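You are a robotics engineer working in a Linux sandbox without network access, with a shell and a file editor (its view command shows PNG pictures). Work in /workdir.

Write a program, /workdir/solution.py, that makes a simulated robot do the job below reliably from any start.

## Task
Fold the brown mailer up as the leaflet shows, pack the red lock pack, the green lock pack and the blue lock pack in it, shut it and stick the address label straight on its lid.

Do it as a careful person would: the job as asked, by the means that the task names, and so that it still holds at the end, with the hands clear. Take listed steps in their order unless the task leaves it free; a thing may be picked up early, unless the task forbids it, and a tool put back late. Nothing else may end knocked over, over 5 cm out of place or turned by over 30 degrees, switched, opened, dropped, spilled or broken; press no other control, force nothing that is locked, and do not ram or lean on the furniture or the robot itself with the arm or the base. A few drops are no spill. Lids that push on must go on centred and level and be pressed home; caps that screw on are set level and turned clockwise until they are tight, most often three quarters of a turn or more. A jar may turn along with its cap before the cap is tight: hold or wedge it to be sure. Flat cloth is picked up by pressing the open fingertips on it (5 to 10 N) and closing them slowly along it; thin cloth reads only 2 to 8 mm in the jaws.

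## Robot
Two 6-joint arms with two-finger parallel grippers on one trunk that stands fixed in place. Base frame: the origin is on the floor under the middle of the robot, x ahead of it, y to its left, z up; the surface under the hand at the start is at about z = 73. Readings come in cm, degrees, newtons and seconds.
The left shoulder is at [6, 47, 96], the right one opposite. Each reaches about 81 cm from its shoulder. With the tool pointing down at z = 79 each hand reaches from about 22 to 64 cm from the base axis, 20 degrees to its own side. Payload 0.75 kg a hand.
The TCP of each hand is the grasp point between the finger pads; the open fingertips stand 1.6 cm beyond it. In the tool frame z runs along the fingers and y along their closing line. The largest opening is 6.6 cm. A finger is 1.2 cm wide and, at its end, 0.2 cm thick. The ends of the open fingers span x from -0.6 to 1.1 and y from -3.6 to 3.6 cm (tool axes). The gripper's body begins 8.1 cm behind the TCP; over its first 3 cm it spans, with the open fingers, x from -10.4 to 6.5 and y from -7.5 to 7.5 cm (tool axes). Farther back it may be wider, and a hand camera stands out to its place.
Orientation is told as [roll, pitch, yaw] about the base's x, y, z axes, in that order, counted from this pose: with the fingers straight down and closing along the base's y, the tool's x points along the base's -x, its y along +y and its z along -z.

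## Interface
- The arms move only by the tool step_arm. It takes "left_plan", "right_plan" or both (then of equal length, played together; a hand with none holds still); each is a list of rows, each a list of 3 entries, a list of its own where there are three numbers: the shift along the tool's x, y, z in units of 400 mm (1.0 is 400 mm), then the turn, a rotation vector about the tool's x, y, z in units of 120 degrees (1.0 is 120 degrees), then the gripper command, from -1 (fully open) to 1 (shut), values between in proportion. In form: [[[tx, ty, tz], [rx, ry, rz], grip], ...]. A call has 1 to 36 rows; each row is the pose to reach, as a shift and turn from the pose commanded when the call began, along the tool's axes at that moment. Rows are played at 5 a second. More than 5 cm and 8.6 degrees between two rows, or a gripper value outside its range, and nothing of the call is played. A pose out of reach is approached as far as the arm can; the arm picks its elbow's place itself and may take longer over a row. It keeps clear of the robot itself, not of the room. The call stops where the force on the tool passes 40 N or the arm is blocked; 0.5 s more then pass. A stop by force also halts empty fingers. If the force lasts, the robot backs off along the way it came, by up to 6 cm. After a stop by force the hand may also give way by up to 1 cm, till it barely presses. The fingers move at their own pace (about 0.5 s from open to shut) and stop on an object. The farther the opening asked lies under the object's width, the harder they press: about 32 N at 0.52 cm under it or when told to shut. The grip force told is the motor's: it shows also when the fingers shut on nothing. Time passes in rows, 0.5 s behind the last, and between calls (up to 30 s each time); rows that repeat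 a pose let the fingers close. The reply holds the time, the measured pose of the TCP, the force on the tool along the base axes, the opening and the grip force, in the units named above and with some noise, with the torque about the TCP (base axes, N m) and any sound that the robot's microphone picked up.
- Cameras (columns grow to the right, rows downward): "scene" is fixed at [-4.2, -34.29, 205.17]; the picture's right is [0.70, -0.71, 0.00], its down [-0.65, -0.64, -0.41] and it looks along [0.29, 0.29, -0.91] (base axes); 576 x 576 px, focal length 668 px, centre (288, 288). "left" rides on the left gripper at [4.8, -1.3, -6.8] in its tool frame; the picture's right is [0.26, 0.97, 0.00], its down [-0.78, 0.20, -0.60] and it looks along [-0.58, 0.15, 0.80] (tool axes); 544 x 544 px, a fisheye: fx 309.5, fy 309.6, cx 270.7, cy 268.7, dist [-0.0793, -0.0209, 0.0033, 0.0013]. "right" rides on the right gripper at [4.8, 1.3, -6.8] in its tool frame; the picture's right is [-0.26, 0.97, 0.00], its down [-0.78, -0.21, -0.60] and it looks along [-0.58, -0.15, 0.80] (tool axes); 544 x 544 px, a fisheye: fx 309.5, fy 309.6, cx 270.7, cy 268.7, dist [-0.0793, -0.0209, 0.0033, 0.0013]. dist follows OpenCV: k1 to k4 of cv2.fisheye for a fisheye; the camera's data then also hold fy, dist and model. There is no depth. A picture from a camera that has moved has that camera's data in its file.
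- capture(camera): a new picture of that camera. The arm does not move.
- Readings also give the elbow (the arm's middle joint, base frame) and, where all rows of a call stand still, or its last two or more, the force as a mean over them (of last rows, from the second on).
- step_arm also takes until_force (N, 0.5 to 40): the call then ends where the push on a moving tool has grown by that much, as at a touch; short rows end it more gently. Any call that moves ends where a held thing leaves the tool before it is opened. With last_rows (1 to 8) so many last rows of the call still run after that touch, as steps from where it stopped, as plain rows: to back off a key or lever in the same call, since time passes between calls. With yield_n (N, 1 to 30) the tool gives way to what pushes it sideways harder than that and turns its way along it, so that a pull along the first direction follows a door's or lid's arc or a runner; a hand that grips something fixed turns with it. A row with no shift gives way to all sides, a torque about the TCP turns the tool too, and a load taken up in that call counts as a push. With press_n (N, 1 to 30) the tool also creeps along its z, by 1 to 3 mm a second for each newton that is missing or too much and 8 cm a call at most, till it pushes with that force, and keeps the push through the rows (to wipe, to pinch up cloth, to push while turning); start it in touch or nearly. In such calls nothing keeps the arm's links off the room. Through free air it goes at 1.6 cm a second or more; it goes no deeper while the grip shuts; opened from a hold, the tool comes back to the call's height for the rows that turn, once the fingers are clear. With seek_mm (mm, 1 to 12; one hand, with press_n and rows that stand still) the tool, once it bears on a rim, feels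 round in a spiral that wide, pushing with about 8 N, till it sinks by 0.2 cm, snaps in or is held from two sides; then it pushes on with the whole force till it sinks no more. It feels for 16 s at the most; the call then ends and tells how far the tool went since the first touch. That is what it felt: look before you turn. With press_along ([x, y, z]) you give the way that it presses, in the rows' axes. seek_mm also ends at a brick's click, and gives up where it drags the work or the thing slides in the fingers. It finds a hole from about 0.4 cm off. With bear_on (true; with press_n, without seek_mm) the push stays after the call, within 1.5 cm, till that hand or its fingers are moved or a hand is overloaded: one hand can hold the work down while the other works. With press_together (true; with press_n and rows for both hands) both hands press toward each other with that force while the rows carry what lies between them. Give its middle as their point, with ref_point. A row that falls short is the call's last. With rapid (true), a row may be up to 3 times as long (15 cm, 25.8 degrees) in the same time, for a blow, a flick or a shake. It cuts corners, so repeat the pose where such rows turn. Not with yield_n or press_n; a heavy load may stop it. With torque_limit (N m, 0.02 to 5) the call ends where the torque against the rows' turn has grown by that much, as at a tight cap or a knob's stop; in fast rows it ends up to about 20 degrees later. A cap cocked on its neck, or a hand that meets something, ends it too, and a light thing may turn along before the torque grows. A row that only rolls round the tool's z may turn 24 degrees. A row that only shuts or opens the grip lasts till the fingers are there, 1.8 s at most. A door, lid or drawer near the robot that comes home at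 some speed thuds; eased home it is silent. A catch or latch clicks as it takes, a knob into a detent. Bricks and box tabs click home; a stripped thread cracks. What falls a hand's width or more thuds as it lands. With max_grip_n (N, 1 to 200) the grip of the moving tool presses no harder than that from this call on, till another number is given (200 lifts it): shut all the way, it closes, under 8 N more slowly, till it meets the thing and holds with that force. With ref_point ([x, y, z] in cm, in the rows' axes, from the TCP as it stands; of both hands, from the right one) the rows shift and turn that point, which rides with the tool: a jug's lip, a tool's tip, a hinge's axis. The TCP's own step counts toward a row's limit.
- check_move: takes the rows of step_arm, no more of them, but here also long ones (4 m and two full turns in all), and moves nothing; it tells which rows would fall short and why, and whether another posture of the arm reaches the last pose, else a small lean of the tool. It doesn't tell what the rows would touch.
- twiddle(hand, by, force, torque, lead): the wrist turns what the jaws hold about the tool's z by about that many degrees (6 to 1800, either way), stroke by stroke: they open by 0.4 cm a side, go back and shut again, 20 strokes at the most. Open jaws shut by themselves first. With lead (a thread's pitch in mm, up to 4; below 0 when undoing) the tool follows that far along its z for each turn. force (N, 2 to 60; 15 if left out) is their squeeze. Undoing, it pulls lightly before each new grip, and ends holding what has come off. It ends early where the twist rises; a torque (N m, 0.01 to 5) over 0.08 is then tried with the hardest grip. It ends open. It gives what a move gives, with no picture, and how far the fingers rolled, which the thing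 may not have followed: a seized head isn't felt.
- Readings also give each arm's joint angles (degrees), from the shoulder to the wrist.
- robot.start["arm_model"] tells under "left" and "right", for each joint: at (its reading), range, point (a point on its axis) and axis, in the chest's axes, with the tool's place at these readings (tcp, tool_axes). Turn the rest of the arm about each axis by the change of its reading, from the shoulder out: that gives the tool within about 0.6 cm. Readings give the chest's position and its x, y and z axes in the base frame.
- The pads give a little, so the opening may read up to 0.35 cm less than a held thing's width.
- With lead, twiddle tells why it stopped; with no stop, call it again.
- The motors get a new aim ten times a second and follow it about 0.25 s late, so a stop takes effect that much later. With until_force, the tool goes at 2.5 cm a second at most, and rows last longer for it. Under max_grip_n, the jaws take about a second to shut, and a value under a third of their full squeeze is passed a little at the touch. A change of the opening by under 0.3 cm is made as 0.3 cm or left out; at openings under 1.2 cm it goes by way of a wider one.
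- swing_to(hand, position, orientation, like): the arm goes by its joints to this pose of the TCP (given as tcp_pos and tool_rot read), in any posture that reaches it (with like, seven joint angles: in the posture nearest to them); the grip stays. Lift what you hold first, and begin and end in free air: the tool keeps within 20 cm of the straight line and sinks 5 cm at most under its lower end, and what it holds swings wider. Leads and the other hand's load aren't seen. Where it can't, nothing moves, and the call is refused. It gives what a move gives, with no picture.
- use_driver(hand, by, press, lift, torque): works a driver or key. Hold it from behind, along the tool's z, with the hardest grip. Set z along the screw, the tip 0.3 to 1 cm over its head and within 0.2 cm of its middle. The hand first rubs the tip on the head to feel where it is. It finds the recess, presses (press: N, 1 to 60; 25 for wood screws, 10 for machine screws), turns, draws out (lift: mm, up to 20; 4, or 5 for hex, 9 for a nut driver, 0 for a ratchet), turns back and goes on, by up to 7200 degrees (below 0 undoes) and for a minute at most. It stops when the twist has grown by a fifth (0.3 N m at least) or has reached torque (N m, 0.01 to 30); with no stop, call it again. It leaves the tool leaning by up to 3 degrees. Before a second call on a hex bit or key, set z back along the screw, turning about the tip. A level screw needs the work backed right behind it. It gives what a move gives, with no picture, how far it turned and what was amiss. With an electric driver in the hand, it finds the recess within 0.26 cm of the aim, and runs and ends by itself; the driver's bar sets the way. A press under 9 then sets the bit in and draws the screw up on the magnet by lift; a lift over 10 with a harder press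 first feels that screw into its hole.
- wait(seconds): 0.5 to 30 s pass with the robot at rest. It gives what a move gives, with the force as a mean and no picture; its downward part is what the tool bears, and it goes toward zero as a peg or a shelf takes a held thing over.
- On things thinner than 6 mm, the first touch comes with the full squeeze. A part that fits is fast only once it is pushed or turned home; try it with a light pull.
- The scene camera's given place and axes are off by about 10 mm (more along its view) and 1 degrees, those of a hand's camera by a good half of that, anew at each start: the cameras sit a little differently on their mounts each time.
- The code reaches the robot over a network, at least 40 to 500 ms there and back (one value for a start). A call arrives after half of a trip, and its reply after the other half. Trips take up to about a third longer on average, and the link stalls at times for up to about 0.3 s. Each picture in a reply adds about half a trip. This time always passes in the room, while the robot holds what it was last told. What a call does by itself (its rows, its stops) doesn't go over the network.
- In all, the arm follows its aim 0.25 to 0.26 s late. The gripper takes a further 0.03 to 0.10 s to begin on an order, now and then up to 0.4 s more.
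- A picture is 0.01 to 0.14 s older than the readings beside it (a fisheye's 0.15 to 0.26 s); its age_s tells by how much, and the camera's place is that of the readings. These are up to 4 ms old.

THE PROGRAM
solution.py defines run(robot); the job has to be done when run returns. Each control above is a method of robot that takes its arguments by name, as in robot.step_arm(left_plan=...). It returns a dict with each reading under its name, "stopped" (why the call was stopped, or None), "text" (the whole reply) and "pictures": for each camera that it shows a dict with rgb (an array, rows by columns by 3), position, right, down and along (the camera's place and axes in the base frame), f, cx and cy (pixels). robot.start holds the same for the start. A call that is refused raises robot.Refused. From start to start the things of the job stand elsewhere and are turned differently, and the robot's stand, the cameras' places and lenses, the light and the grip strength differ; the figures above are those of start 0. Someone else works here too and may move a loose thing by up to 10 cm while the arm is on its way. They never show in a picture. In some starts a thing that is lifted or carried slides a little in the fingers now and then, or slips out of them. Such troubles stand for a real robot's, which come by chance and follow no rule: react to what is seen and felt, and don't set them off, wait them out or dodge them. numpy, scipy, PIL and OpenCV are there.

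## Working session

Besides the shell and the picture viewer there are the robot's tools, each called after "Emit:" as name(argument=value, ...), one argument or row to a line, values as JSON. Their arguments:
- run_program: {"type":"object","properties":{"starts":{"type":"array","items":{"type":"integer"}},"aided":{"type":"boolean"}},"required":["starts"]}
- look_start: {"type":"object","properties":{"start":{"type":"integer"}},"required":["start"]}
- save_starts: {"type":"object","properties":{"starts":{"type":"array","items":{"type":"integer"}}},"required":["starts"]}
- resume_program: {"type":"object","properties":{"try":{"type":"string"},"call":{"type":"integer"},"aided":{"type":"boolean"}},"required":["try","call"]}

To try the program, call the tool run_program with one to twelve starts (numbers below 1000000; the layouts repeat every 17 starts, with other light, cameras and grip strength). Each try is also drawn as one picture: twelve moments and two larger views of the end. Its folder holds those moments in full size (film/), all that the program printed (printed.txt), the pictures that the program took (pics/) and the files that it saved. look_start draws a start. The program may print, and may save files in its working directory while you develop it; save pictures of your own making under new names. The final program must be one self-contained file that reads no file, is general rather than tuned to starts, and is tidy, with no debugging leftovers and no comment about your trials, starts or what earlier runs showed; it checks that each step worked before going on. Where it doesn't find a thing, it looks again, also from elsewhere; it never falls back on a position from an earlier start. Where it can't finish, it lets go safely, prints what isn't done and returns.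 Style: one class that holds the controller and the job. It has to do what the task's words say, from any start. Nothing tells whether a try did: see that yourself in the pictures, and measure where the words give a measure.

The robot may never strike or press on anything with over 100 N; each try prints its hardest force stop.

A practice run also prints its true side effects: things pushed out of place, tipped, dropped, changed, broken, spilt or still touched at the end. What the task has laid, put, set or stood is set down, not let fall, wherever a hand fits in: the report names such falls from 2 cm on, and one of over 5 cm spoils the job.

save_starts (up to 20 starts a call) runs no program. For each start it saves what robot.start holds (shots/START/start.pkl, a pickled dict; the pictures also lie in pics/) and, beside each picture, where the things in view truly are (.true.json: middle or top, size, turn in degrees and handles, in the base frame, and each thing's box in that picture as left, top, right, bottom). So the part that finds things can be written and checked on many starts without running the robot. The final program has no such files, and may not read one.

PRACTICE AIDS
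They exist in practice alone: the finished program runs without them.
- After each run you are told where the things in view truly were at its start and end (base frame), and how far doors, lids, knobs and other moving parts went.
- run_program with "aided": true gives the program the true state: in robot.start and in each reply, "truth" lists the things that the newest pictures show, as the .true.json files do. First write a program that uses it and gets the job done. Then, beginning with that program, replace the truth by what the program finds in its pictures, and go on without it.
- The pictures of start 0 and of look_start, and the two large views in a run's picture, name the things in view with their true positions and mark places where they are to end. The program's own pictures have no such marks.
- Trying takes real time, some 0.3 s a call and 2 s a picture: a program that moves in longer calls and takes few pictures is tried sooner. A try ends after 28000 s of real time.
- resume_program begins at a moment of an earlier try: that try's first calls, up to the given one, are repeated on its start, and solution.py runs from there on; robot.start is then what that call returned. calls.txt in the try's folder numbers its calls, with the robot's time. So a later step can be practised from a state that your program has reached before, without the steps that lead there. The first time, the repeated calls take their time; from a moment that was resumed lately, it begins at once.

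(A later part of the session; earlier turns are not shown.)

```bash
cd /workdir; cat src/50_fold.py src/60_shut.py
```

```text
    # ------------------------------------------------------------------ folding

    def spot(self, name, point, **angles):
        """Where in the box frame a point of a panel of the flat blank is, with some creases at other angles."""
        return carry(self.panel_poses(frame(), {**self.fold, **angles})[NAMES.index(name)], point)

    def catch_edge(self, hand, place, edge, length, pitch=0, spin=0, gap=0.6):
        """Close one fingertip against a free edge while the other presses on the card; whether it grips.

        In the frame of this place the flap points toward the hand's own side.
        """
        def at(roll, height, press=0.0, push=0.0):
            point = [edge[0], edge[1] + gap - OPEN / 2, height + 0.55 * abs(sin(pitch))]
            return self.tip(hand, point, [roll, pitch, spin], OPEN, place=place, force=[0, -push, -press])

        self.go(**{hand: [at(0, 5), at(0, 1.4)]})
        self.move(**{hand: [at(0, CARD), at(0, CARD, 10)]}, pace=0.7, touching=True)
        card = self.tip_at(hand, cos(spin))[2]
        self.move(**{hand: at(5, CARD, 10)}, touching=True)
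        roll = np.clip(np.degrees((card - self.tip_at(hand, -cos(spin))[2] - 0.06) / (OPEN + 0.2)), -1, 4)
        self.move(**{hand: at(roll, CARD / 2, 16, 3)}, touching=True)
        self.play([{hand: (self.sent[hand], length - 1.8)}], max_grip_n=7)
        return self.now[hand + '_width'] > length - 1.3

    def roll_up(self, hand, place, edge, length, most, pitch=0, spin=0, gap=0.6):
        """Catch a flap's edge, roll it up as far as the arm reaches and let it go."""
        caught = self.catch_edge(hand, place, edge, length, pitch, spin, gap)
        start, width, force = self.aimed(hand), self.width[hand], self.force[hand]
        pivot = carry(place, [edge[0], SIDE[hand] * (edge[1] - length - 0.2), CARD / 2])

        def at(angle):
            rotation = turn(SIDE[hand] * angle * place[:3, 0])
            return frame(rotation, pivot - rotation @ pivot) @ start

        angle = caught * next((angle for angle in range(most, 20, -3) if self.strain(hand, at(angle)) < 0.3), 20)
        if caught:
            steps = (1, 2, 3.5, 6, *np.linspace(10, angle, angle // 4))
            self.move(**{hand: [(at(step), width, force) for step in steps]}, touching=True, rest=4)
            caught = self.now[hand + '_width'] > width + 0.4
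        say('   roll',angle,caught,self.now[hand + '_width'])
        self.move(**{hand: [(at(angle), OPEN, share * force) for share in (0.3, 0)]}, touching=True, max_grip_n=200)
        self.move(**{hand: [self.shifted(hand, 3 * UP), (frame(None, 7 * UP) @ start, OPEN, np.zeros(3))]}, touching=True)
        return angle * caught

    def fork(self, angle, point, width=OPEN):
        """The left hand's waypoint with its lower fingertip on a point of the lid, the back wall being at this angle."""
        spin = np.interp(angle + self.fold['lid'], [0, 36, 150], [0, 40, 93])
        return self.tip('left', self.spot('lid', point, back=angle), [58, 0, spin], width, finger=-1)

    def open_flap(self, hand, name, least, yaw, *catch, **grasp):
        """Roll a flap up by its edge till it stays open far enough for a finger."""
        for _ in range(7):
            if self.fold[name] > least:
                return
            peak = self.fold[name] + self.roll_up(hand, self.box @ frame(turn([0, 0, yaw])), *catch, **grasp)
            self.fold[name] = max(self.fold[name], 0.5 * (peak - 13))
            self.park(hand)
            self.look(loose={name: 8, 'back': 4})
        raise Failed(f'the {name} flap could not be lifted off the table')

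    def swing_back_wall(self, peak):
        """Push the back wall up to an angle with a finger behind the lid."""
        rest = self.fold['back']
        if rest < 15:
            x = 19.3
            self.go(left=[self.fork(0, [x, 16.5, z]) for z in (5, 0.7)])
            way = [self.fork(angle, [x, y, 0.45]) for angle, y in ((0, 14.5), (0, 9.0), (3, 8.4), (8, 7.6), (16, 7))]
        else:
            x = 18.2
            self.go(left=[self.fork(rest, [x, 17, z]) for z in (2, -2.0)])
            way = [self.fork(rest, [x, 8.5, -2.0])]
        way += [self.fork(angle, [x, 7, 0]) for angle in (*np.arange(max(30, rest + 5), peak, 8), peak)]
        self.move(left=way, pace=1.2, touching=True)

    def leave_lid(self, start, rest):
        """Let the back wall swing back to its rest and draw the fingers out sideways."""
        way = [self.fork(angle, [18.5, 7, 0]) for angle in np.arange(start, rest - 15, -8)]
        self.move(left=way + [self.fork(rest - 15, [18.5, 18, 0])], pace=2.0, touching=True)
        self.fold['back'] = rest

    def bear_down(self, hand, pose):
        """Press a wall over till the shut hand is at this pose, and give the crease time to set."""
        force = 8
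        for _ in range(9):
            self.move(**{hand: (pose, 0.0, -force * UP)}, pace=1.0, touching=True, rest=3)
            miss = self.tool(hand)[2, 3] - pose[2, 3]
            say('   bear',round(force,1),round(miss,2),self.now[hand+'_contact_force'])
            force = np.clip(force + 8 * miss * (abs(miss) > 0.12), 4, 26)
        self.peek(hand)

    def lid_pinch(self, wall, lid, width):
        """The left hand's waypoint with its far pad flat on the back of the lid."""
        place = self.box @ frame(turn([0, 90 - wall - lid, 0]), self.spot('back', [12.2, 0, CARD / 2], back=wall))
        return self.tip('left', [CARD / 2 + 0.1, 7, 6], [54, 0, 90], width, -1, place)

    def set_back_wall(self, peak=147):
        """Overbend the back wall by pressing the upright lid down on it, which leaves the lid leaning back."""
        self.swing_back_wall(88)
        self.move(left=[self.lid_pinch(92, 0, width) for width in (5, 0.3)], pace=1.0, touching=True)
        self.grip('left', 0)
        self.where('left'); self.peek('left')
        way = [self.lid_pinch(wall, 98 - wall, 0.3)[0] for wall in np.linspace(98, peak, 8)]
        self.move(left=[(pose, 0.0, np.zeros(3)) for pose in way[:-1]], pace=1.0, touching=True)
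        self.bear_down('left', way[-1])
        self.move(left=[(pose, 0.0, np.zeros(3)) for pose in way[:-4:-1]], pace=1.5, touching=True)
        self.move(left=[self.lid_pinch(118, -26, 2.5), self.lid_pinch(100, -30, 5)], pace=1.5, touching=True)
        self.fold.update({'back': 0.6 * peak, 'lid': -25, 'left back ear': -20, 'right back ear': -20})
        self.move(left=[self.fork(self.fold['back'], [18.5, y, -2]) for y in (7, 18)], pace=2.0, touching=True)

    def front_hook(self, angle, reach, drop=0.0, width=2.0):
        """The right hand's waypoint with its near fingertip behind the front wall."""
        point = [3.2, 5.9 + reach * cos(angle), CARD / 2 + reach * sin(angle) - drop]
        lean = np.interp(angle, [20, 60, 150], [2, 14, 8])
        return self.tip('right', point, [lean, 17, 0], width, -1, self.box @ frame(turn([0, 0, -90])))

    def sweep_front_wall(self, peak=146):
        """Hook the front wall's edge, push it over and give the crease time to set."""
        def hook(angles):
            return [self.front_hook(angle, 5.0, width=3.0) for angle in angles]

        rest = self.fold['front']
        if rest < 45:
            drop = min(1.3, 6.3 * sin(rest) - 0.6)
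            self.go(right=[self.front_hook(rest, 7.0, down, OPEN) for down in (-4, drop + 0.7 * sin(rest))])
            self.play([{'right': (self.sent['right'], 3.0)}], max_grip_n=4)
            width = self.now['right_width']
            way = [self.front_hook(angle, 7.1 - (OPEN - width) / 2, drop - 0.6 * max(0, sin(angle) - sin(rest)), width)
                   for angle in np.arange(rest + 2, 58, 5)]
            self.move(right=[(pose, 3.0, force) for pose, _, force in way], pace=0.8, touching=True)
            self.where('right',-1); self.peek('right')
        else:
            self.go(right=[self.front_hook(rest - 20, 6.0, down, 5) for down in (-5, 0)])
        self.move(right=hook(np.linspace(72, peak - 6, 8)), pace=1.0, touching=True, max_grip_n=200)
        aim = peak
        for _ in range(5):
            self.move(right=hook([aim]), pace=1.0, touching=True)
            x, _, z = self.tip_at('right', -1)
            short = peak - np.degrees(np.arctan2(z - CARD / 2, -x - 5.9))
            say('   front',round(aim),round(short,1),self.now['right_contact_force'])
            if short < 1.5:
                break
            aim = min(peak + 18, aim + short)
        self.now = self.robot.wait(seconds=18)
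        self.peek('right')
        self.move(right=hook(np.linspace(aim, 70, 7)) + [self.front_hook(70, 5, -6, 3.0)], pace=1.5, touching=True)
        self.fold.update({'front': 0.6 * peak, 'left front ear': -15, 'right front ear': -15})

    def ear_push(self, hand, wall, angle, lift=0.0):
        """The waypoint with the shut fingertips on the outside of an ear.

        The left ears are pushed low, to spare the walls, which nothing holds up yet.
        """
        name, back, low = f'{hand} {wall} ear', wall == 'back', hand == 'left'
        ahead = np.interp(angle, [-45, 0, 15, 70, 130], [0, 12, 14, -16, -20] if back else [-6, -12, -12, -6, -4])
        leans = [44, 46, 48] if low else [46, 30, 18] if back else [18, 18, 18]
        lean, height, reach = (np.interp(angle, [15, 80, 130], values)
                               for values in (leans, [7.4, 8.6, 8.2] if low else [8, 9.6, 9.8], [13.5, 13.1, 13.0]))
        upright = np.interp(angle, [-10, 15, 80], [self.fold[wall], 97, 94]) if low else 90
        point = self.spot(name, [height if back else -height, SIDE[hand] * reach, -0.3], **{wall: upright, name: max(angle, -40)})
        point[0] += np.sign(point[0]) * max(0, -40 - angle) / 10
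        return self.tip(hand, point * [1, SIDE[hand], 1] + lift * np.array([0, sin(lean), cos(lean)]), [lean, ahead, 0])

    def sweep_ear(self, hand, wall, peak):
        """Push an ear in, past its place."""
        name = f'{hand} {wall} ear'
        start = self.fold[name] - 25
        self.move(**{hand: [self.ear_push(hand, wall, start, lift) for lift in (8, 0)]})
        self.move(**{hand: [self.ear_push(hand, wall, angle) for angle in np.linspace(start + 16, peak, 13)]},
                  pace=1.2, touching=True, rest=8)
        self.peek(OTHER[hand],hand)
        self.move(**{hand: [self.ear_push(hand, wall, angle, lift) for angle, lift in ((100, 0), (70, 0.5), (60, 8))]},
                  touching=True)
        self.fold[name] = 0.56 * peak

    def side_touch(self, hand, y, z, lean, width, finger):
        """The waypoint with a fingertip here in the cross-section of this hand's side wall."""
        return self.tip(hand, [-0.8, y, z], [lean, np.interp(lean, [0, 25], [-14, -8]), 0], width, finger)

    def straddle(self, height, width, press=0):
        """The right hand's waypoint with one finger on the base and the other outside the front wall."""
        return self.tip('right', [-2.3, 5, height], [19, 3, -90], width, 1, force=-press * UP)

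    def wall_pinch(self, height, width, place=None, press=0):
        """The left hand's waypoint astride the finished left wall."""
        return self.tip('left', [-2, 9, height], [0, -15, 0], width, place=place, force=-press * UP)

    def grasp_box(self):
        """Take hold of the finished left wall."""
        self.go(left=[self.wall_pinch(height, 4.5) for height in (11, 7.5)])
        self.move(left=self.wall_pinch(1.6, 4.5), pace=1.5)
        self.move(left=self.wall_pinch(1.6, 0), touching=True, rest=3)
        return 0.5 < self.now['left_width'] < 1.3

    def release_box(self):
        self.move(left=[self.wall_pinch(height, 3) for height in (1.6, 1.6, 1.6, 10)], touching=True)

    def shift_box(self, goal):
        """Slide the box to a place by its left wall, which stays in the hand."""
        self.move(left=[self.wall_pinch(1.6, 0, between(self.box, goal, share), 3) for share in (0, 0.5, 1)],
                  pace=1.5, touching=True, rest=1)
        self.box = goal

    def right_side_place(self):
        """A place for the box where the right hand gets at its side, within reach and clear of the feeder."""
        def cost(place):
            poses = [place @ touch for touch in touches]
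            cramped = max(self.strain('right', pose) for pose in poses) + self.strain('left', place @ hold)
            near = max(0, 2.0 - min(self.feeder_gap(pose) for pose in poses[:2]))
            return 5 * cramped + 3 * near + abs(heading(place)) / 12 + abs(place[0, 3] - 37) / 6 + abs(place[1, 3] - 6) / 8

        touches = [inverse(self.box) @ self.side_touch('right', *point)[0] for point in (
            (23.3, 1, 52, OPEN, -1), (20, 1, 52, OPEN, -1), (5.6, 6.7, -10, 0.4, 1), (8.5, 1.2, 0, 0.9, 1), (9, 8.3, 30, OPEN, -1))]
        hold = inverse(self.box) @ self.wall_pinch(1.6, 0)[0]
        return min((on_table(x, y, yaw) for x in (33, 36, 39) for y in range(2, 14, 2) for yaw in (0, 12)), key=cost)

    def roll_side(self, hand):
        """Raise a side wall, fold its inner half over the ears and pinch it flat against them."""
        def follow(points, pace=1.0):
            self.move(**{hand: [self.side_touch(hand, *point) for point in points]}, pace=pace, touching=True, rest=1)
            self.where(hand,points[-1][-1],np.round(points[-1][:2],1)); self.peek(hand)

        self.go(**{hand: [self.side_touch(hand, 23.3, z, 52, OPEN, -1) for z in (6, 0.75)]})
        arc = [(9.33 + 8.15 * cos(angle), CARD / 2 + 8.15 * sin(angle), np.interp(angle, [10, 90], [52, 30]), OPEN, -1)
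               for angle in (12, 24, 38, 52, 66, 80, 93)]
        follow([(17.6, 0.6, 52, OPEN, -1)] + arc[:2])
        follow(arc[2:4])
        follow(arc[4:] + [(y, z, 30, OPEN, -1) for y, z in ((8.0, 7.7), (7.4, 7.2), (6.9, 6.7))])
        follow([(6.7, 6.7, 25, 0.4, -1)], 0.4)
        follow([(5.8, 6.7, -6, 0.4, 1)])
        follow([(5.7, 6.7, -12, 2.5, 1), (5.6, 6.7, -11, OPEN, 1)], 0.3)
        follow([(5.4, 5.6, 10, OPEN, 1), (5.3, 4.8, 3, 4.6, 1)], 0.8)
        if hand == 'left':
            self.move(right=self.straddle(CARD, 4.3, 14), touching=True, rest=1)
        follow([(5.9, 3.6, 0, 3.7, 1), (6.9, 2.2, 0, 2.8, 1), (7.3, 1.3, 0, 2.6, 1)], 0.6)
        follow([(8.95, 1.6, 0, 0, 0)], 0.15)
        flat = self.now[hand + '_width'] < 1.1
        self.move(**{hand: [self.side_touch(hand, 9, z, 0, 3.5, 0) for z in (1.6, 1.6, 1.6, 10)]}, touching=True)
        return flat

    def latch(self, hand):
        """Stroke down the side wall with a light pinch till its tabs click into the base; gives the clicks."""
        def at(height, width, press=0):
            return *self.side_touch(hand, 9, height, 0, width, 0)[:2], -press * UP

        self.move(**{hand: at(2.4, 3)}, pace=1.5)
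        self.move(**{hand: at(2.4, 0)}, touching=True, rest=5, max_grip_n=7)
        clicks = self.now['text'].count('click')
        self.move(**{hand: [at(1.9, 0, 8), at(0.9, 0, 8)]}, pace=0.4, touching=True, rest=1)
        clicks += self.now['text'].count('click')
        self.move(**{hand: [at(height, 3.5) for height in (0.9, 0.9, 0.9, 10)]}, touching=True, max_grip_n=200)
        return clicks

    # ------------------------------------------------------------------ shutting

    def lid_touch(self, hand, lid, y, ahead, width, finger, height=6.5):
        """The waypoint with the jaws astride the lid, a fingertip being this far ahead of the card's middle."""
        place = self.box @ frame(turn([0, -lid, 0]), [5.9, 0, 6.3 + CARD / 2])
        return self.tip(hand, [-ahead, y, height], [60, 0, 90], width, finger, place)

    def take_lid(self, hand):
        """Pinch the lid beside its unfolded wing and set it upright."""
        lid = self.fold['lid'] + self.fold['back'] - 90
        self.go(**{hand: [self.lid_touch(hand, lid, y, 0.4, 6, 0) for y in (19, 15.5)]})
        self.move(**{hand: self.lid_touch(hand, lid, 6.5, 0.4, 6, 0)}, pace=2.0)
        self.move(**{hand: [self.lid_touch(hand, angle, 6.5, 0, width, 0) for angle, width in ((lid / 2, 2), (0, 0.3), (0, 0))]},
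                  pace=0.6, touching=True, rest=2)
        self.fold.update(back=90, lid=0)
        return self.now[hand + '_width'] > 0.12

    def crease_tuck(self, peak):
        """Push the tuck flap forward with the flank of the right hand's shut fingers, then down."""
        def at(x, z, push=0):
            return self.tip('right', [x, 0, z], [15, -38, 0], force=[-push, 0, 0])

        x, _, z = self.spot('tuck', [28.0, 0, -0.3], tuck=peak)
        self.move(right=[self.tip('right', [12, 16, 28], [15, -38, 0]), at(13, 28), at(13, 20.6)])
        self.move(right=[at(6, 20.6, 3)], pace=1.0, touching=True)
        self.peek('left'); self.where('right')
        self.move(right=[at(1.4, 20.6, 3)], pace=1.0, touching=True)
        self.peek('left'); self.where('right')
        self.move(right=[at(1.3, 18), at(x, z)], pace=1.0, touching=True, rest=3)
        self.peek('left'); self.where('right')
        self.move(right=[at(1.3, 18), at(1.2, 21), at(1.2, 25), self.tip('right', [3, 17, 24], [40, 0, 45])], touching=True)
        self.fold['tuck'] = 0.55 * peak

    def wing_touch(self, hand, angle, reach=4.3):
        """The waypoint with the near fingertip on the outside of a wing and the far one behind the lid."""
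        ahead = reach * sin(angle)
        width = np.interp(angle, [110, 135], [OPEN, ahead + 0.5])
        return self.lid_touch(hand, 0, 8.2 + reach * cos(angle), ahead, width, 1)

    def fold_wing(self, hand):
        """Push a wing round and pinch it on the lid."""
        start = self.fold[f'{hand} wing'] - 35
        self.move(**{hand: [self.wing_touch(hand, start, reach) for reach in (9, 4.3)]})
        self.move(**{hand: [self.wing_touch(hand, angle) for angle in np.linspace(start + 15, 110, 9)]}, pace=1.2, touching=True)
        self.peek(hand)
        self.move(**{hand: [self.wing_touch(hand, angle) for angle in (122, 135, 150, 165)]}, pace=0.6, touching=True, rest=2)
        self.peek(hand)
        self.move(**{hand: self.lid_touch(hand, 0, 4.2, 0, 0, 0)}, pace=0.4, touching=True, rest=2)
        self.peek(hand); self.where(hand)

    def leave_wing(self, hand):
        return [self.wing_touch(hand, angle, reach) for angle, reach in ((165, 4.3), (135, 4.3), (110, 4.3), (80, 4.5), (50, 7), (25, 12))]

    def lid_push(self, lid, gap=0.1, press=0.0):
        """The right hand's waypoint with its shut fingertips on the outside of the lid."""
        point = self.spot('lid', [21.4, 0, -gap], lid=lid)
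        return self.tip('right', point, [18, np.interp(lid, [30, 70], [10, 0]), 0], force=-press * UP)

    def hinge_hold(self, lid, off=0.0, press=0.0):
        """The left hand's waypoint with one fingertip behind the back wall and the other on the lid."""
        low, high = np.array([6.35, 0, 5.0]), self.spot('lid', [17.3, 0, -0.2], lid=lid)
        line = low - high
        place = self.box @ frame(turn([0, np.degrees(np.arctan2(-line[2], line[0])), 0]), (low + high) / 2)
        return self.tip('left', [0, 0.9 * off, off], [42, 0, 90], min(OPEN, np.linalg.norm(line) - 0.2), place=place,
                        force=-press * UP)

    def tuck_push(self, lid, tuck, over, push=2.5, back=0.0):
        """The right hand's waypoint with its fingers' flank on the tuck flap, their tips this far over its edge."""
        x, _, z = self.spot('tuck', [29.35 - max(0, over), 0, 0], lid=lid, tuck=tuck)
        ahead = np.interp(lid + tuck, [100, 155, 190], [6, 2, -20])
        return self.tip('right', [x - back - 0.55 + 0.2 * min(0, over), 0, z + min(0, over) + 0.55 * sin(ahead)],
                        [14, ahead, 0], force=[push, 0, 0])

    def lower_lid(self):
        """Press the lid down, first by its tuck flap, which stays outside; it springs back halfway."""
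        def at(lid, gap=0.2, tuck=self.fold['tuck'] + 12):
            point = self.spot('tuck', [26.8, 0, -gap], lid=lid, tuck=tuck)
            return self.tip('right', point, [20, np.interp(lid, [0, 60], [6, -4]), 0])

        start, tuck = self.fold['lid'], self.fold['tuck']
        above = at(start, 2.5, tuck)
        self.move(right=[(frame(None, [0, -15, 3]) @ above[0], *above[1:]), above])
        self.move(right=[at(angle) for angle in np.linspace(start, 62, 8)], pace=1.2, touching=True, rest=1)
        self.peek('scene'); self.where('right')
        self.move(right=[at(40, 1.0, tuck), at(15, 2.5, tuck), self.lid_push(15, 2)], touching=True)
        self.move(right=[self.lid_push(angle) for angle in np.linspace(25, 87, 7)], pace=1.2, touching=True, rest=10)
        self.peek('scene'); self.where('right')
        self.move(right=[self.lid_push(angle) for angle in (70, 50, 25)], touching=True)
        self.fold['lid'] = 50

    def tuck_in(self):
        """Bend the tuck flap in by its edge, slide up on its face and take it down behind the front wall."""
        tuck, lid = self.fold['tuck'], self.fold['lid']
        pose, width, force = self.tuck_push(lid, tuck, -1.5, 0, 2.0)
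        self.go(left=[self.hinge_hold(lid, off) for off in (5, 1.5)], right=[(frame(None, z * UP) @ pose, width, force) for z in (9, 0)])
        self.move(left=self.hinge_hold(lid), pace=1.0, rest=1)
        self.where('left',1); self.where('left',-1)
        self.move(right=[self.tuck_push(lid, angle, -1.5, np.interp(angle, [tuck, 90], [1, 2.5])) for angle in np.linspace(tuck, 104, 7)],
                  pace=0.6, touching=True)
        self.where('right'); self.peek('scene')
        self.move(left=self.hinge_hold(lid, 0, 3), right=self.tuck_push(lid, 107, 1.5), pace=0.5, touching=True)
        self.where('right'); self.peek('scene')
        for angle in (lid + 3, 60, 68):
            self.move(left=self.hinge_hold(angle, 0, 3), right=self.tuck_push(angle, 125, 1.7), pace=0.4, touching=True)
            self.where('right', tag=str(angle)); self.where('left',1); self.peek('scene')
        self.move(left=self.hinge_hold(73, 0, 5), right=self.shifted('right', [-2.5, 0, 1]), pace=0.5, touching=True)
        self.peek('scene')
        self.move(right=[self.shifted('right', 6 * UP), self.lid_push(68, 1.5)], touching=True)
        self.move(left=self.hinge_hold(73, 5), right=self.lid_push(80), touching=True)
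        self.move(right=[self.lid_push(90, press=press) for press in (3, 12)], pace=0.6, touching=True, rest=8)
        self.where('right'); self.peek('scene')
        self.unhold('right', (0, 0, 9))
        self.fold.update(lid=91, tuck=89)
```

```bash
cd /workdir; cat src/70_label.py src/80_job.py; cat lib/dev.py exp/all.py mk.sh o.sh; cat tmp/t3.py tmp/t5.py
```

```text
    # ------------------------------------------------------------------ the label

    def find_label(self):
        """Look over the right of the table till the label is seen on its feeder."""
        for point, angles in (([36, 32, 22], [0, 10, 0]), ([29, 38, 22], [0, 5, 0]), ([46, 33, 22], [0, 15, 0]),
                              ([38, 44, 24], [0, 10, 0]), ([40, 22, 24], [-10, 10, 0])):
            self.move(right=self.tip('right', point, angles, OPEN, place=FLOOR), pace=4.0, rest=2)
            view = self.picture('right')
            rough = self.spot_label(view)
            self.label = None if rough is None else self.fit_label(view, rough, [0, 0, 5, 1, 1, 0.1])
            if self.label is not None:
                return
        raise Failed('the label was not found')

    def label_pinch(self, place, x, z, tilt, width=0.0):
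        """The right hand's waypoint along a label's axis, tilted down, with its lower fingertip here."""
        return self.tip('right', [x, 0, z], [0, tilt - 90, 90], width, 1, place)

    def scoop(self, tilt):
        """The waypoints that put the lower fingertip under the label's free end, and those that turn it up and pinch it."""
        x, z = -4.6 + 1.5 * cos(tilt), -1.5 * sin(tilt)
        wide = min(OPEN, (1.5 * sin(tilt) + 0.6) / cos(tilt))
        under = [(x - 4.5 * cos(tilt) - 0.5, z + 4.5 * sin(tilt), wide), (x - 1.5 * cos(tilt) - 0.5, -0.2, wide),
                 (x - 0.5, z - 0.1, wide), (x, z, wide)]
        pinch = [(x + 0.25, -0.3, 0.75 * wide), (x + 0.6, 0.9, 1.5), (x + 1.2, 2.1, 0.0)]
        return [[self.label_pinch(self.label, x, z, tilt, width) for x, z, width in way] for way in (under, pinch)]

    def peel_label(self):
        """Scoop up the label's free end, pinch it and peel it off the feeder."""
        def cost(tilt):
            under, pinch = self.scoop(tilt)
            return max(self.strain('right', pose) for pose, _, _ in under + pinch) + abs(tilt - 64) / 50

        for _ in range(4):
            tilt, before = min(range(52, 77, 4), key=cost), self.label
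            say('   tilt',tilt,round(cost(tilt),2))
            self.go(right=self.scoop(tilt)[0][0], rest=2)
            self.label = self.fit_label(self.picture('right'), before, [0, 0, 4, 1, 1, 0.3], (30, 20, 12, 8, 5, 3))
            if self.label is None:
                self.find_label()
            elif apart(before, self.label)[0] < 1.5:
                break
        say('   label at',self.label[:3,3],heading(self.label)); lab(self)
        under, pinch = self.scoop(tilt)
        self.go(right=under[:2])
        self.move(right=under[2:], pace=0.6)
        self.where('right'); lab(self)
        self.move(right=pinch, pace=0.35, touching=True, rest=3)
        lab(self)
        self.move(right=[self.label_pinch(self.label, 4.5 - 7.4 * cos(tilt), z, tilt) for z in (7.4 * sin(tilt), 10.5)],
                  pace=1.0, touching=True)

    def label_place(self):
        return self.box @ frame(None, [0, -2.3, 6.5])

    def label_over(self, place, angle, height=0.0):
        """The waypoint that has the label's far end this high over its place, and its near end raised by this angle."""
        return self.label_pinch(place, 4.5 - 7.45 * cos(angle), 7.45 * sin(angle) + height, 30)

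    def held_label(self):
        """Show the label to the left hand over the lid; how it sits in the fingers, or None if it is not there."""
        self.go(right=[self.label_over(self.label_place(), 37, height) for height in (7, 2)],
                left=self.tip('left', [8, 9, 13], [25, 10, 130], OPEN), rest=2)
        meant = self.tool('right') @ frame([[0, -1, 0], [0, 0, -1], [1, 0, 0]], [0.25, 0, 1.6])
        meant = meant @ frame(turn([0, 7, 0])) @ frame(None, [2.9, 0, 0])
        view = self.picture('left')
        seen = self.fit_label(view, meant, [2, 4, 8, 0.6, 0.6, 0.2], (30, 20, 12, 8, 5, 3))
        say('   held',None if seen is None else ((inverse(meant)@seen)[:3,3],turn_of((inverse(meant)@seen)[:3,:3]))); lab(self)
        if seen is None:
            return None
        grip = inverse(meant) @ seen
        return frame(turn([0, 0, heading(grip)]), grip[:3, 3] * [1, 1, 0])

    def lid_press(self, point, steps):
        """Move the left hand's shut fingertips over a point of the shut lid, through these (height, force)."""
        self.move(left=[self.tip('left', [*point[:2], 6.5 + height], [30, 8, 0], force=-force * UP) for height, force in steps],
                  pace=1.0, touching=True)

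    def lay_label(self, grip):
        """Lay the label's far end on the lid, press it on, and draw the finger out from under the near end."""
        place = self.label_place() @ inverse(grip)
        self.go(right=self.label_over(place, 37, 1.2))
        self.move(right=[self.label_over(place, angle) for angle in (37, 30, 22, 14, 7)], pace=0.6, touching=True)
        lab(self)
        self.move(left=self.tip('left', [3.2, -2.3, 11], [30, 8, 0]))
        self.lid_press((3.2, -2.3), ((1, 0), (0, 0), (0, 8), (0, 8), (0, 0), (1, 0)))
        self.lid_press((1.0, -2.3), ((1, 0), (0, 0), (0, 8), (0, 8)))
        self.move(right=[self.label_pinch(place, x, z, 30, 1.6) for x, z in ((-2.9, 0.8), (-3.6, 0.5), (-6.5, 0.4), (-7, 5))],
                  pace=0.5, touching=True)
        self.unhold('left')
        lab(self)

    def press_label(self):
        """Press the label on from end to end, and see that it lies straight."""
        def seen():
            self.move(left=self.tip('left', [0, 4, 14], [10, 0, 70], OPEN), right=self.home('right'), rest=2)
            label = self.fit_label(self.picture('left'), self.label_place(), [0, 0, 8, 1.5, 1.5, 0.1], (40, 25, 15, 8, 5, 3))
            if label is None:
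                raise Failed('the label is not seen on the lid')
            return inverse(self.box) @ label

        label = seen()
        for x in (3.4, 1.1, -1.1, -3.4):
            self.lid_press(carry(label, [x, 0, 0]), ((1.5, 0), (0, 0), (0, 8), (0, 8), (0, 8), (0, 0), (1.5, 0)))
        self.rise('left')
        label = seen()
        say('   stuck',label[:3,3],heading(label)); lab(self)
        self.park()
        if abs(heading(label)) > 8:
            raise Failed(f'the label sits {abs(heading(label)):.0f} degrees askew')

    # ------------------------------------------------------------------ the job, step by step

    def survey(self):
        self.calibrate()
        self.find_packs()
        self.find_label()
        self.leftmost = max(pack[1, 3] for pack in self.packs.values())
        self.line = min(1.0, self.leftmost - 19.5)

    def clear_table(self):
        """Put the packs where the blank and the hands won't meet them, and lay the blank square."""
        goal = on_table(27.7, self.line, 0)
        parts = ([[x, y, 0] for x in (-6, 6) for y in (-23, 23)], [[x, y, 0] for x in (-12, 21) for y in (-14.5, 14.5)],
                 [[x, y, 0] for x in (21, 29.4) for y in (-8, 8)])
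        swept = [np.concatenate([carry(between(self.box, goal, share), part) for share in (0, 0.5, 1)]) for part in parts]
        self.make_room(self.work_zones() + swept)
        self.park()
        self.look()

    def raise_lid(self):
        """Crease the back wall, so that the lid stands off the table."""
        for _ in range(4):
            self.bring(27.7, (9, 12))
            self.open_flap('left', 'left wing', 12.5, 0, (19.9, 13.6), 5.4, 44, pitch=-22)
            self.clamp('right')
            self.swing_back_wall(95)
            self.peek('left')
            self.leave_lid(95, 52)
            self.unhold('right')
            self.park()
            self.look(loose={'back': 15, 'left wing': 8, 'lid': 4})
            if self.fold['back'] > 30:
                return
        raise Failed('the lid could not be raised')

    def fold_front(self):
        for _ in range(4):
            self.bring(37.5, (1, 18.5))
            self.open_flap('right', 'front', 11, -90, (3.2, 12.2), 6.3, 40, pitch=12, gap=0.4)
            self.hold('left', (2.5, 2.5), (26, 5, -78), 15)
            self.sweep_front_wall()
            self.unhold('left', (0, 4, 10))
            self.park()
            self.look(loose={'front': 15, 'back': 5, 'left front ear': 15, 'right front ear': 15})
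            if self.fold['front'] > 78:
                return
        raise Failed('the front wall does not stay up')

    def fold_back(self):
        for _ in range(3):
            self.bring(37.5, (1, 18.5), 1.5)
            self.clamp('right')
            self.set_back_wall()
            self.unhold('right')
            self.park()
            self.look(loose={'back': 15, 'lid': 15, 'left back ear': 15, 'right back ear': 15, 'left wing': 8, 'front': 5})
            if self.fold['back'] > 78:
                return
        raise Failed('the back wall does not stay up')

    def open_sides(self):
        self.bring(37.5, (1, 18.5), 1.5)
        for hand in SIDE:
            self.open_flap(hand, f'{hand} inner', 12.5, 0, (-0.8, 22.55), 6.25, 44, pitch=-6, spin=180, gap=0.45)

    def fold_left_ears(self):
        for _ in range(3):
            walls = [wall for wall in ('front', 'back') if self.fold[f'left {wall} ear'] < 60]
            if not walls:
                return
            self.clamp('right', (-1.2, 14.0), 4.8)
            for wall in walls:
                self.sweep_ear('left', wall, 145)
            self.unhold('right', (0, 0, 12))
            self.park()
            self.look(loose={'left front ear': 15, 'left back ear': 15, 'front': 5, 'back': 5, 'lid': 5, 'left inner': 4})
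        raise Failed('the left ears do not stay in')

    def fold_left_side(self):
        self.go(right=[self.straddle(height, 6.2) for height in (12, 1.5)])
        self.move(right=[self.straddle(CARD, *step) for step in ((6.2, 0), (6.2, 14), (3.5, 14))], pace=0.5, touching=True, rest=3)
        flat = self.roll_side('left')
        clicks = self.latch('left')
        say('   flat',flat,'clicks',clicks); self.peek('left')
        self.move(right=self.straddle(CARD, 6.2), touching=True)
        self.unhold('right', (0, 0, 12))
        self.side_folded('left')
        self.park()
        self.look(loose={'lid': 5, 'right inner': 5, 'right front ear': 5, 'right back ear': 5})
        if not flat:
            raise Failed('the left side could not be rolled in')

    def side_folded(self, side):
        self.fold.update({f'{side} outer': 90, f'{side} top': 81, f'{side} inner': 98, f'{side} front ear': 90,
                          f'{side} back ear': 90, 'front': 90, 'back': 89})

    def fold_right_ears(self):
        if not self.grasp_box():
            raise Failed('the box could not be taken hold of')
        self.shift_box(self.right_side_place())
        self.look(['right'], loose={'lid': 5, 'right inner': 5, 'right front ear': 5, 'right back ear': 5})
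        for _ in range(3):
            walls = [wall for wall in ('front', 'back') if self.fold[f'right {wall} ear'] < 60]
            if not walls:
                return
            for wall in walls:
                self.sweep_ear('right', wall, 152)
            self.park('right')
            self.look(['right'], loose={'right front ear': 15, 'right back ear': 15, 'lid': 5, 'right inner': 4})
        raise Failed('the right ears do not stay in')

    def fold_right_side(self):
        flat = self.roll_side('right')
        clicks = self.latch('right')
        say('   flat',flat,'clicks',clicks); self.peek('right')
        self.side_folded('right')
        self.park('right')
        self.shift_box(on_table(31, self.line, 0))
        self.release_box()
        self.park('left')
        self.look(loose={'lid': 5})
        if not flat:
            raise Failed('the right side could not be rolled in')

    def pack(self):
        for colour, point in zip(COLOURS, ([0.4, -2.85, CARD], [0.4, 2.85, CARD], [0.4, 0, CARD + PACK[2]])):
            self.pack_in(colour, point)
        self.park()
        self.look(loose={'lid': 5})

    def crease_lid(self):
        """Fold the tuck flap and both wings forward."""
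        if not self.take_lid('left'):
            raise Failed('the lid could not be taken hold of')
        self.crease_tuck(118)
        self.fold_wing('right')
        self.move(left=[self.lid_touch('left', 0, y, 0, 5, 0) for y in (6.5, 6.5, 17)], touching=True)
        self.fold_wing('left')
        self.move(**{hand: self.leave_wing(hand) for hand in SIDE}, pace=1.2, touching=True)
        self.fold.update({'left wing': 100, 'right wing': 100, 'lid': -10})
        self.park()
        self.look(loose={'lid': 15, 'tuck': 8, 'left wing': 8, 'right wing': 8})

    def shut(self):
        self.lower_lid()
        self.park()
        self.look(loose={'lid': 12, 'tuck': 8})
        for _ in range(3):
            self.tuck_in()
            self.park()
            self.look(loose={'lid': 12})
            if self.fold['lid'] > 75:
                self.fold['lid'] = 91
                return
            self.fold['tuck'] = 50
            self.look(loose={'lid': 8, 'tuck': 12})
        raise Failed('the lid does not stay shut')

    def stick_label(self):
        self.slide_shut_box(on_table(39, self.line, 0))
        self.park()
        self.look()
        for _ in range(3):
            self.peel_label()
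            grip = self.held_label()
            if grip is not None:
                self.lay_label(grip)
                self.press_label()
                return
            self.find_label()
        raise Failed('the label could not be peeled off')

    def steps(self):
        """The steps, under what they achieve."""
        return {'folding the mailer': [self.survey, self.clear_table, self.raise_lid, self.fold_front, self.fold_back,
                                       self.open_sides, self.fold_left_ears, self.fold_left_side, self.fold_right_ears,
                                       self.fold_right_side],
                'packing it': [self.pack], 'shutting it': [self.crease_lid, self.shut], 'labelling it': [self.stick_label]}
"""Practice harness: logging, truth, resuming."""
import pickle, glob, copy, builtins, time, traceback, numpy as np
from scipy.spatial.transform import Rotation
np.set_printoptions(precision=2,suppress=True,linewidth=200)
def say(*a):
    with open('out.txt','a') as f: builtins.print(*a,file=f)
SKIP=('at','watch','wanted','truth','trace','robot','now','panel_map','rim_panel','rim_point','rim_along','rings','log','marks')
SHORT={'front wall':'front','back wall':'back','tuck flap':'tuck','lid wing':'wing','outer wall':'outer','wall top':'top','inner wall':'inner'}
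def short(n):
    n=n.replace('brown mailer ','')
    for k,v in SHORT.items(): n=n.replace(k,v)
    return n
class Proxy:
    def __init__(s,r): s.r=r; s.start=r.start; s.Refused=r.Refused; s.calls=0; s.last=None; s.job=None
    def __getattr__(s,k):
        f=getattr(s.r,k)
        def g(**kw):
            o=f(**kw); s.calls+=1; s.last=o
            if 'clock' in o: s.reading=o
            for t in o.get('truth') or []: s.job.truth[short(t['name'])]=t
            if k!='capture':
                extra=[l[:170] for l in o['text'].split('\n') if l.strip() and not l.startswith(('clock','left_','right_','chest','left joints','right joints','stops so'))]
                if extra and k!='check_move': say(f'   !{s.calls} [{o.get("clock")}]',*extra)
            return o
        return g
def harness(Job,G):
    class Dev(Job):
        def __init__(s,robot):
            p=Proxy(robot); p.job=s; s.truth={}; s.log=[]; s.trace=[]; s.marks=[]; s.stage=None; s.verbose=False; s.wanted=[]; s.watch=None
            if robot.start.get('clock',0)>0:
                s.robot=p; s.now=robot.start; s.prepare_blank(); key=s.key(); best=None
                for f in sorted(glob.glob('/workdir/runs/*/marks.pkl')):
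                    for k,calls,st in pickle.load(open(f,'rb')):
                        d=np.abs(k-key).max()
                        if best is None or d<=best[0]+1e-9: best=(d,calls,st,f)
                s.force={h:np.zeros(3) for h in G['SIDE']}; s.bend={h:np.zeros(6) for h in G['SIDE']}; s.__dict__.update(best[2]); p.calls=best[1]; say('resumed',round(best[0],2),best[3][14:-10],s.stage)
            else: super().__init__(p)
            for t in robot.start.get('truth') or []: s.truth[short(t['name'])]=t
        def play(s,rows,**kw):
            if s.verbose:
                cmd={}
                for h in rows[0]:
                    q=s.joints(h); cmd[h]=[]
                    for r in rows: q=s.solve(h,r[h][0],q); cmd[h].append(q)
            ok=super().play(rows,**kw)
            s.check(rows)
            if s.watch: s.watch()
            if s.verbose: s.trace.append(dict(ok=ok,cmd=cmd,q={h:s.joints(h) for h in cmd},aim=dict(s.aim),sag=dict(s.sag),slack=dict(s.slack),F={h:s.now[h+'_contact_force']+s.now[h+'_torque'] for h in cmd}))
            return ok
        def lead(s,hand,pose,force):
            c=super().lead(hand,pose,force); s.wanted.append((hand,pose,G['apart'](s.aimed(hand),pose))); return c
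        def check(s,rows):
            worst={}; n=len(rows[0])
            for i,(h,p,(d,a)) in enumerate(s.wanted):
                w=rows[min(i//n,len(rows)-1)][h][1]; B=s.hand_blocks(w); P=G['carry'](p,np.concatenate(B)); body=P[np.concatenate(B)[:,2]<0]
                for k,v in (('reach',d+a/5-0.15),('table',73.5-body[:,2].min()),('platform',np.minimum(19.5-P[:,0],85.2-P[:,2]).max()),('leaflet',np.minimum(P[:,0]-60.5-0.3*(P[:,2]-73),20-P[:,1]).max())):
                    if v>0: worst[h[0]+' '+k]=round(float(max(v,worst.get(h[0]+' '+k,0))),1)
            if worst: say(f'   ?{s.robot.calls}',worst)
            s.wanted=[]
        def key(s): return np.r_[s.now['clock'],s.now['left_tcp_pos'],s.now['right_tcp_pos'],s.now['left_tool_rot'],s.now['right_tool_rot']]
        def mark(s,name):
            if 'clock' not in (s.robot.last or {'clock':0}): s.now=s.robot.wait(seconds=0.5)
            s.stage=name; say(f'== {name} @{s.robot.calls} t={s.now["clock"]}')
            s.marks.append((s.key(),s.robot.calls,copy.deepcopy({k:v for k,v in s.__dict__.items() if k not in SKIP})))
            pickle.dump(s.marks,open('marks.pkl','wb'))
        def picture(s,hand,tag=''):
            o=s.robot.capture(camera=hand); shot=o['pictures'][hand]
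            s.log.append(dict(known={k:v['now'] for k,v in s.truth.items() if 'now' in v},cam=hand,tag=tag or s.stage,pic=shot,truth=o.get('truth'),now={k:v for k,v in s.now.items() if k not in('pictures','truth','arm_model','text')},
                state=copy.deepcopy({k:v for k,v in s.__dict__.items() if k not in SKIP})))
            return s.develop(hand,shot) if hand!='scene' else None
        def peek(s,*cams,tag=''):
            fresh={}
            for c in cams:
                s.picture(c,tag); fresh.update({short(t['name']):t for t in s.log[-1]['truth'] or []})
            b=s.truth.get('brown mailer') or dict(centre=[],yaw=-90,tilt='')
            say(f'  pic{len(s.log)-1} {tag}:',', '.join(f"{k.replace('right ','R').replace('left ','L')} {t['now']:.0f}" for k,t in fresh.items() if 'now' in t and (abs(t['now'])>0.5)),'| box',*b['centre'],b['yaw']+90,'tilt',b['tilt'])
        def look(s,hands=('left','right'),loose=None,span=4,views=None):
            n=len(s.log); e=super().look(hands,loose,span,views); b=s.truth.get('brown mailer'); T={}
            for x in s.log[n:]: T.update({short(t['name']):t.get('now') for t in x['truth'] or []})
            err=np.r_[s.box[:2,3]-b['centre'][:2],G['heading'](s.box)-b['yaw']-90].round(1) if b and 'brown mailer' in T else ''
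            say(f'  look{len(s.log)-1}',s.box[:2,3].round(1),round(G['heading'](s.box),1),'err',err,f"good {e['good'].sum()}/{len(e['good'])}",*[f"{k.replace('right ','R').replace('left ','L')} {s.fold[k]:.0f}/{T.get(k) if T.get(k) is None else round(T[k])}" for k in loose or {}])
            return e
        def true_box(s):
            b=s.truth['brown mailer']; s.box=G['on_table'](*b['centre'][:2],b['yaw']+90)
        def where(s,h,finger=0,tag=''):
            d=s.tool(h)[:3,3]-s.aimed(h)[:3,3]
            say(f'  {tag} {h[0]} tip',s.tip_at(h,finger).round(2),'miss',d.round(2),'F',np.round(s.now[h+'_contact_force']),'w',s.now[h+'_width'])
        def finish(s):
            pickle.dump(s.log,open('log.pkl','wb')); pickle.dump(s.trace,open('trace.pkl','wb')); say(f'end @{s.robot.calls} t={s.now["clock"]}')
    return Dev
def launch(Job,G,robot,script):
    j=harness(Job,G)(robot)
    try: script(j)
    except Exception: say(traceback.format_exc()[-1500:])
    finally: j.finish()
def offline(Job,e):
    """A job object in the state of a logged picture."""
    j=Job.__new__(Job); j.prepare_blank(); j.__dict__.update(copy.deepcopy(e['state'])); j.now=e['now']; return j
def script(j):
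    steps=[f for v in j.steps().values() for f in v]; names=[f.__name__ for f in steps]
    for f in steps[names.index(j.stage)+1 if j.stage in names else 0:]:
        f(); j.mark(f.__name__)
        if f.__name__==STOP: break
    j.peek('scene','left','right')
STOP=None
#!/bin/bash
# mk.sh exp.py : build a practice solution from src/ and an experiment script
cd /workdir; cat src/[0-8]*.py > lib/job.py
if [ -n "$1" ]; then { cat lib/job.py; echo; echo "import sys; sys.path.insert(0,'/workdir/lib')"; echo "from dev import launch, say, short"; cat exp/common.py "$1"; echo "def run(robot): launch(MailerJob,globals(),robot,script)"; } > solution.py; python3 -m py_compile solution.py; fi
#!/bin/bash
d=$(ls -d /workdir/runs/* | tail -1); cat $d/out.txt; tail -n 8 $d/printed.txt
import sys,time; sys.path.insert(0,'/workdir/lib')
from chk import *
import pickle,glob
def load(d,n=10):
    L=pickle.load(open(d+'/log.pkl','rb'))[:n]
    j=dev.offline(MailerJob,L[0]); V=[]
    for e in L:
        j.now=e['now']; V.append(j.develop(e['cam'],e['pic']))
    T=[t for e in L for t in e['truth'] or [] if t['name']=='brown mailer'][0]
    return j,V,T
if __name__=='__main__':
  for d in sys.argv[1:]:
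    j,V,T=load(d); t=time.time()
    ok=j.adjust(V); print(d,ok,j.box[:2,3]-T['centre'][:2],round(heading(j.box)-T['yaw']-90,1),j.offset['left'],j.offset['right'],round(time.time()-t,1))
    for v in V:
        j.place_camera(v); b,_,(c,),e=j.track([v],j.box,j.fold,box_spread=1e-3,camera_spread=(3,1),reaches=(24,20,14,9,6,4,3)); E=v['pose']@inverse(c); p=np.r_[v['pose'][:2,3]+6*v['pose'][:2,2],73]
        print('  ',v['hand'],e['good'].sum(),len(e['good']),(carry(E,p)-p).round(2).tolist(),turn_of(E[:3,:3]))
import sys; sys.path.insert(0,'/workdir/tmp')
from t3 import *
ims=[]
for d in ('runs/091_start10','runs/091_start21','runs/091_start1','runs/091_start13'):
    j,V,T=load(d)
    for h in SIDE:
        v=[v for v in V if v['hand']==h]; m=np.max([x['light'] for x in v],0)
        im=np.clip((m-3)*100,0,255).astype(np.uint8); im=np.repeat(im[...,None],3,2)
        P=j.project(v[0],np.array([[x,s*y,1.6] for s in(1,-1) for x in(-0.3,0.8) for y in (3.3,3.5)]),j.mount[h])
        for s in (0,1):
            c=P[4*s:4*s+4].mean(0).astype(int); cr=cv2.resize(im[c[1]-45:c[1]+45,c[0]-45:c[0]+45],None,fx=4,fy=4,interpolation=cv2.INTER_CUBIC)
            for p in P[4*s:4*s+4]: cv2.circle(cr,tuple(((p-c+45.5)*4).astype(int)),3,(255,0,0),-1)
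            ims.append(cr)
view.sheet(ims,4,360)
```

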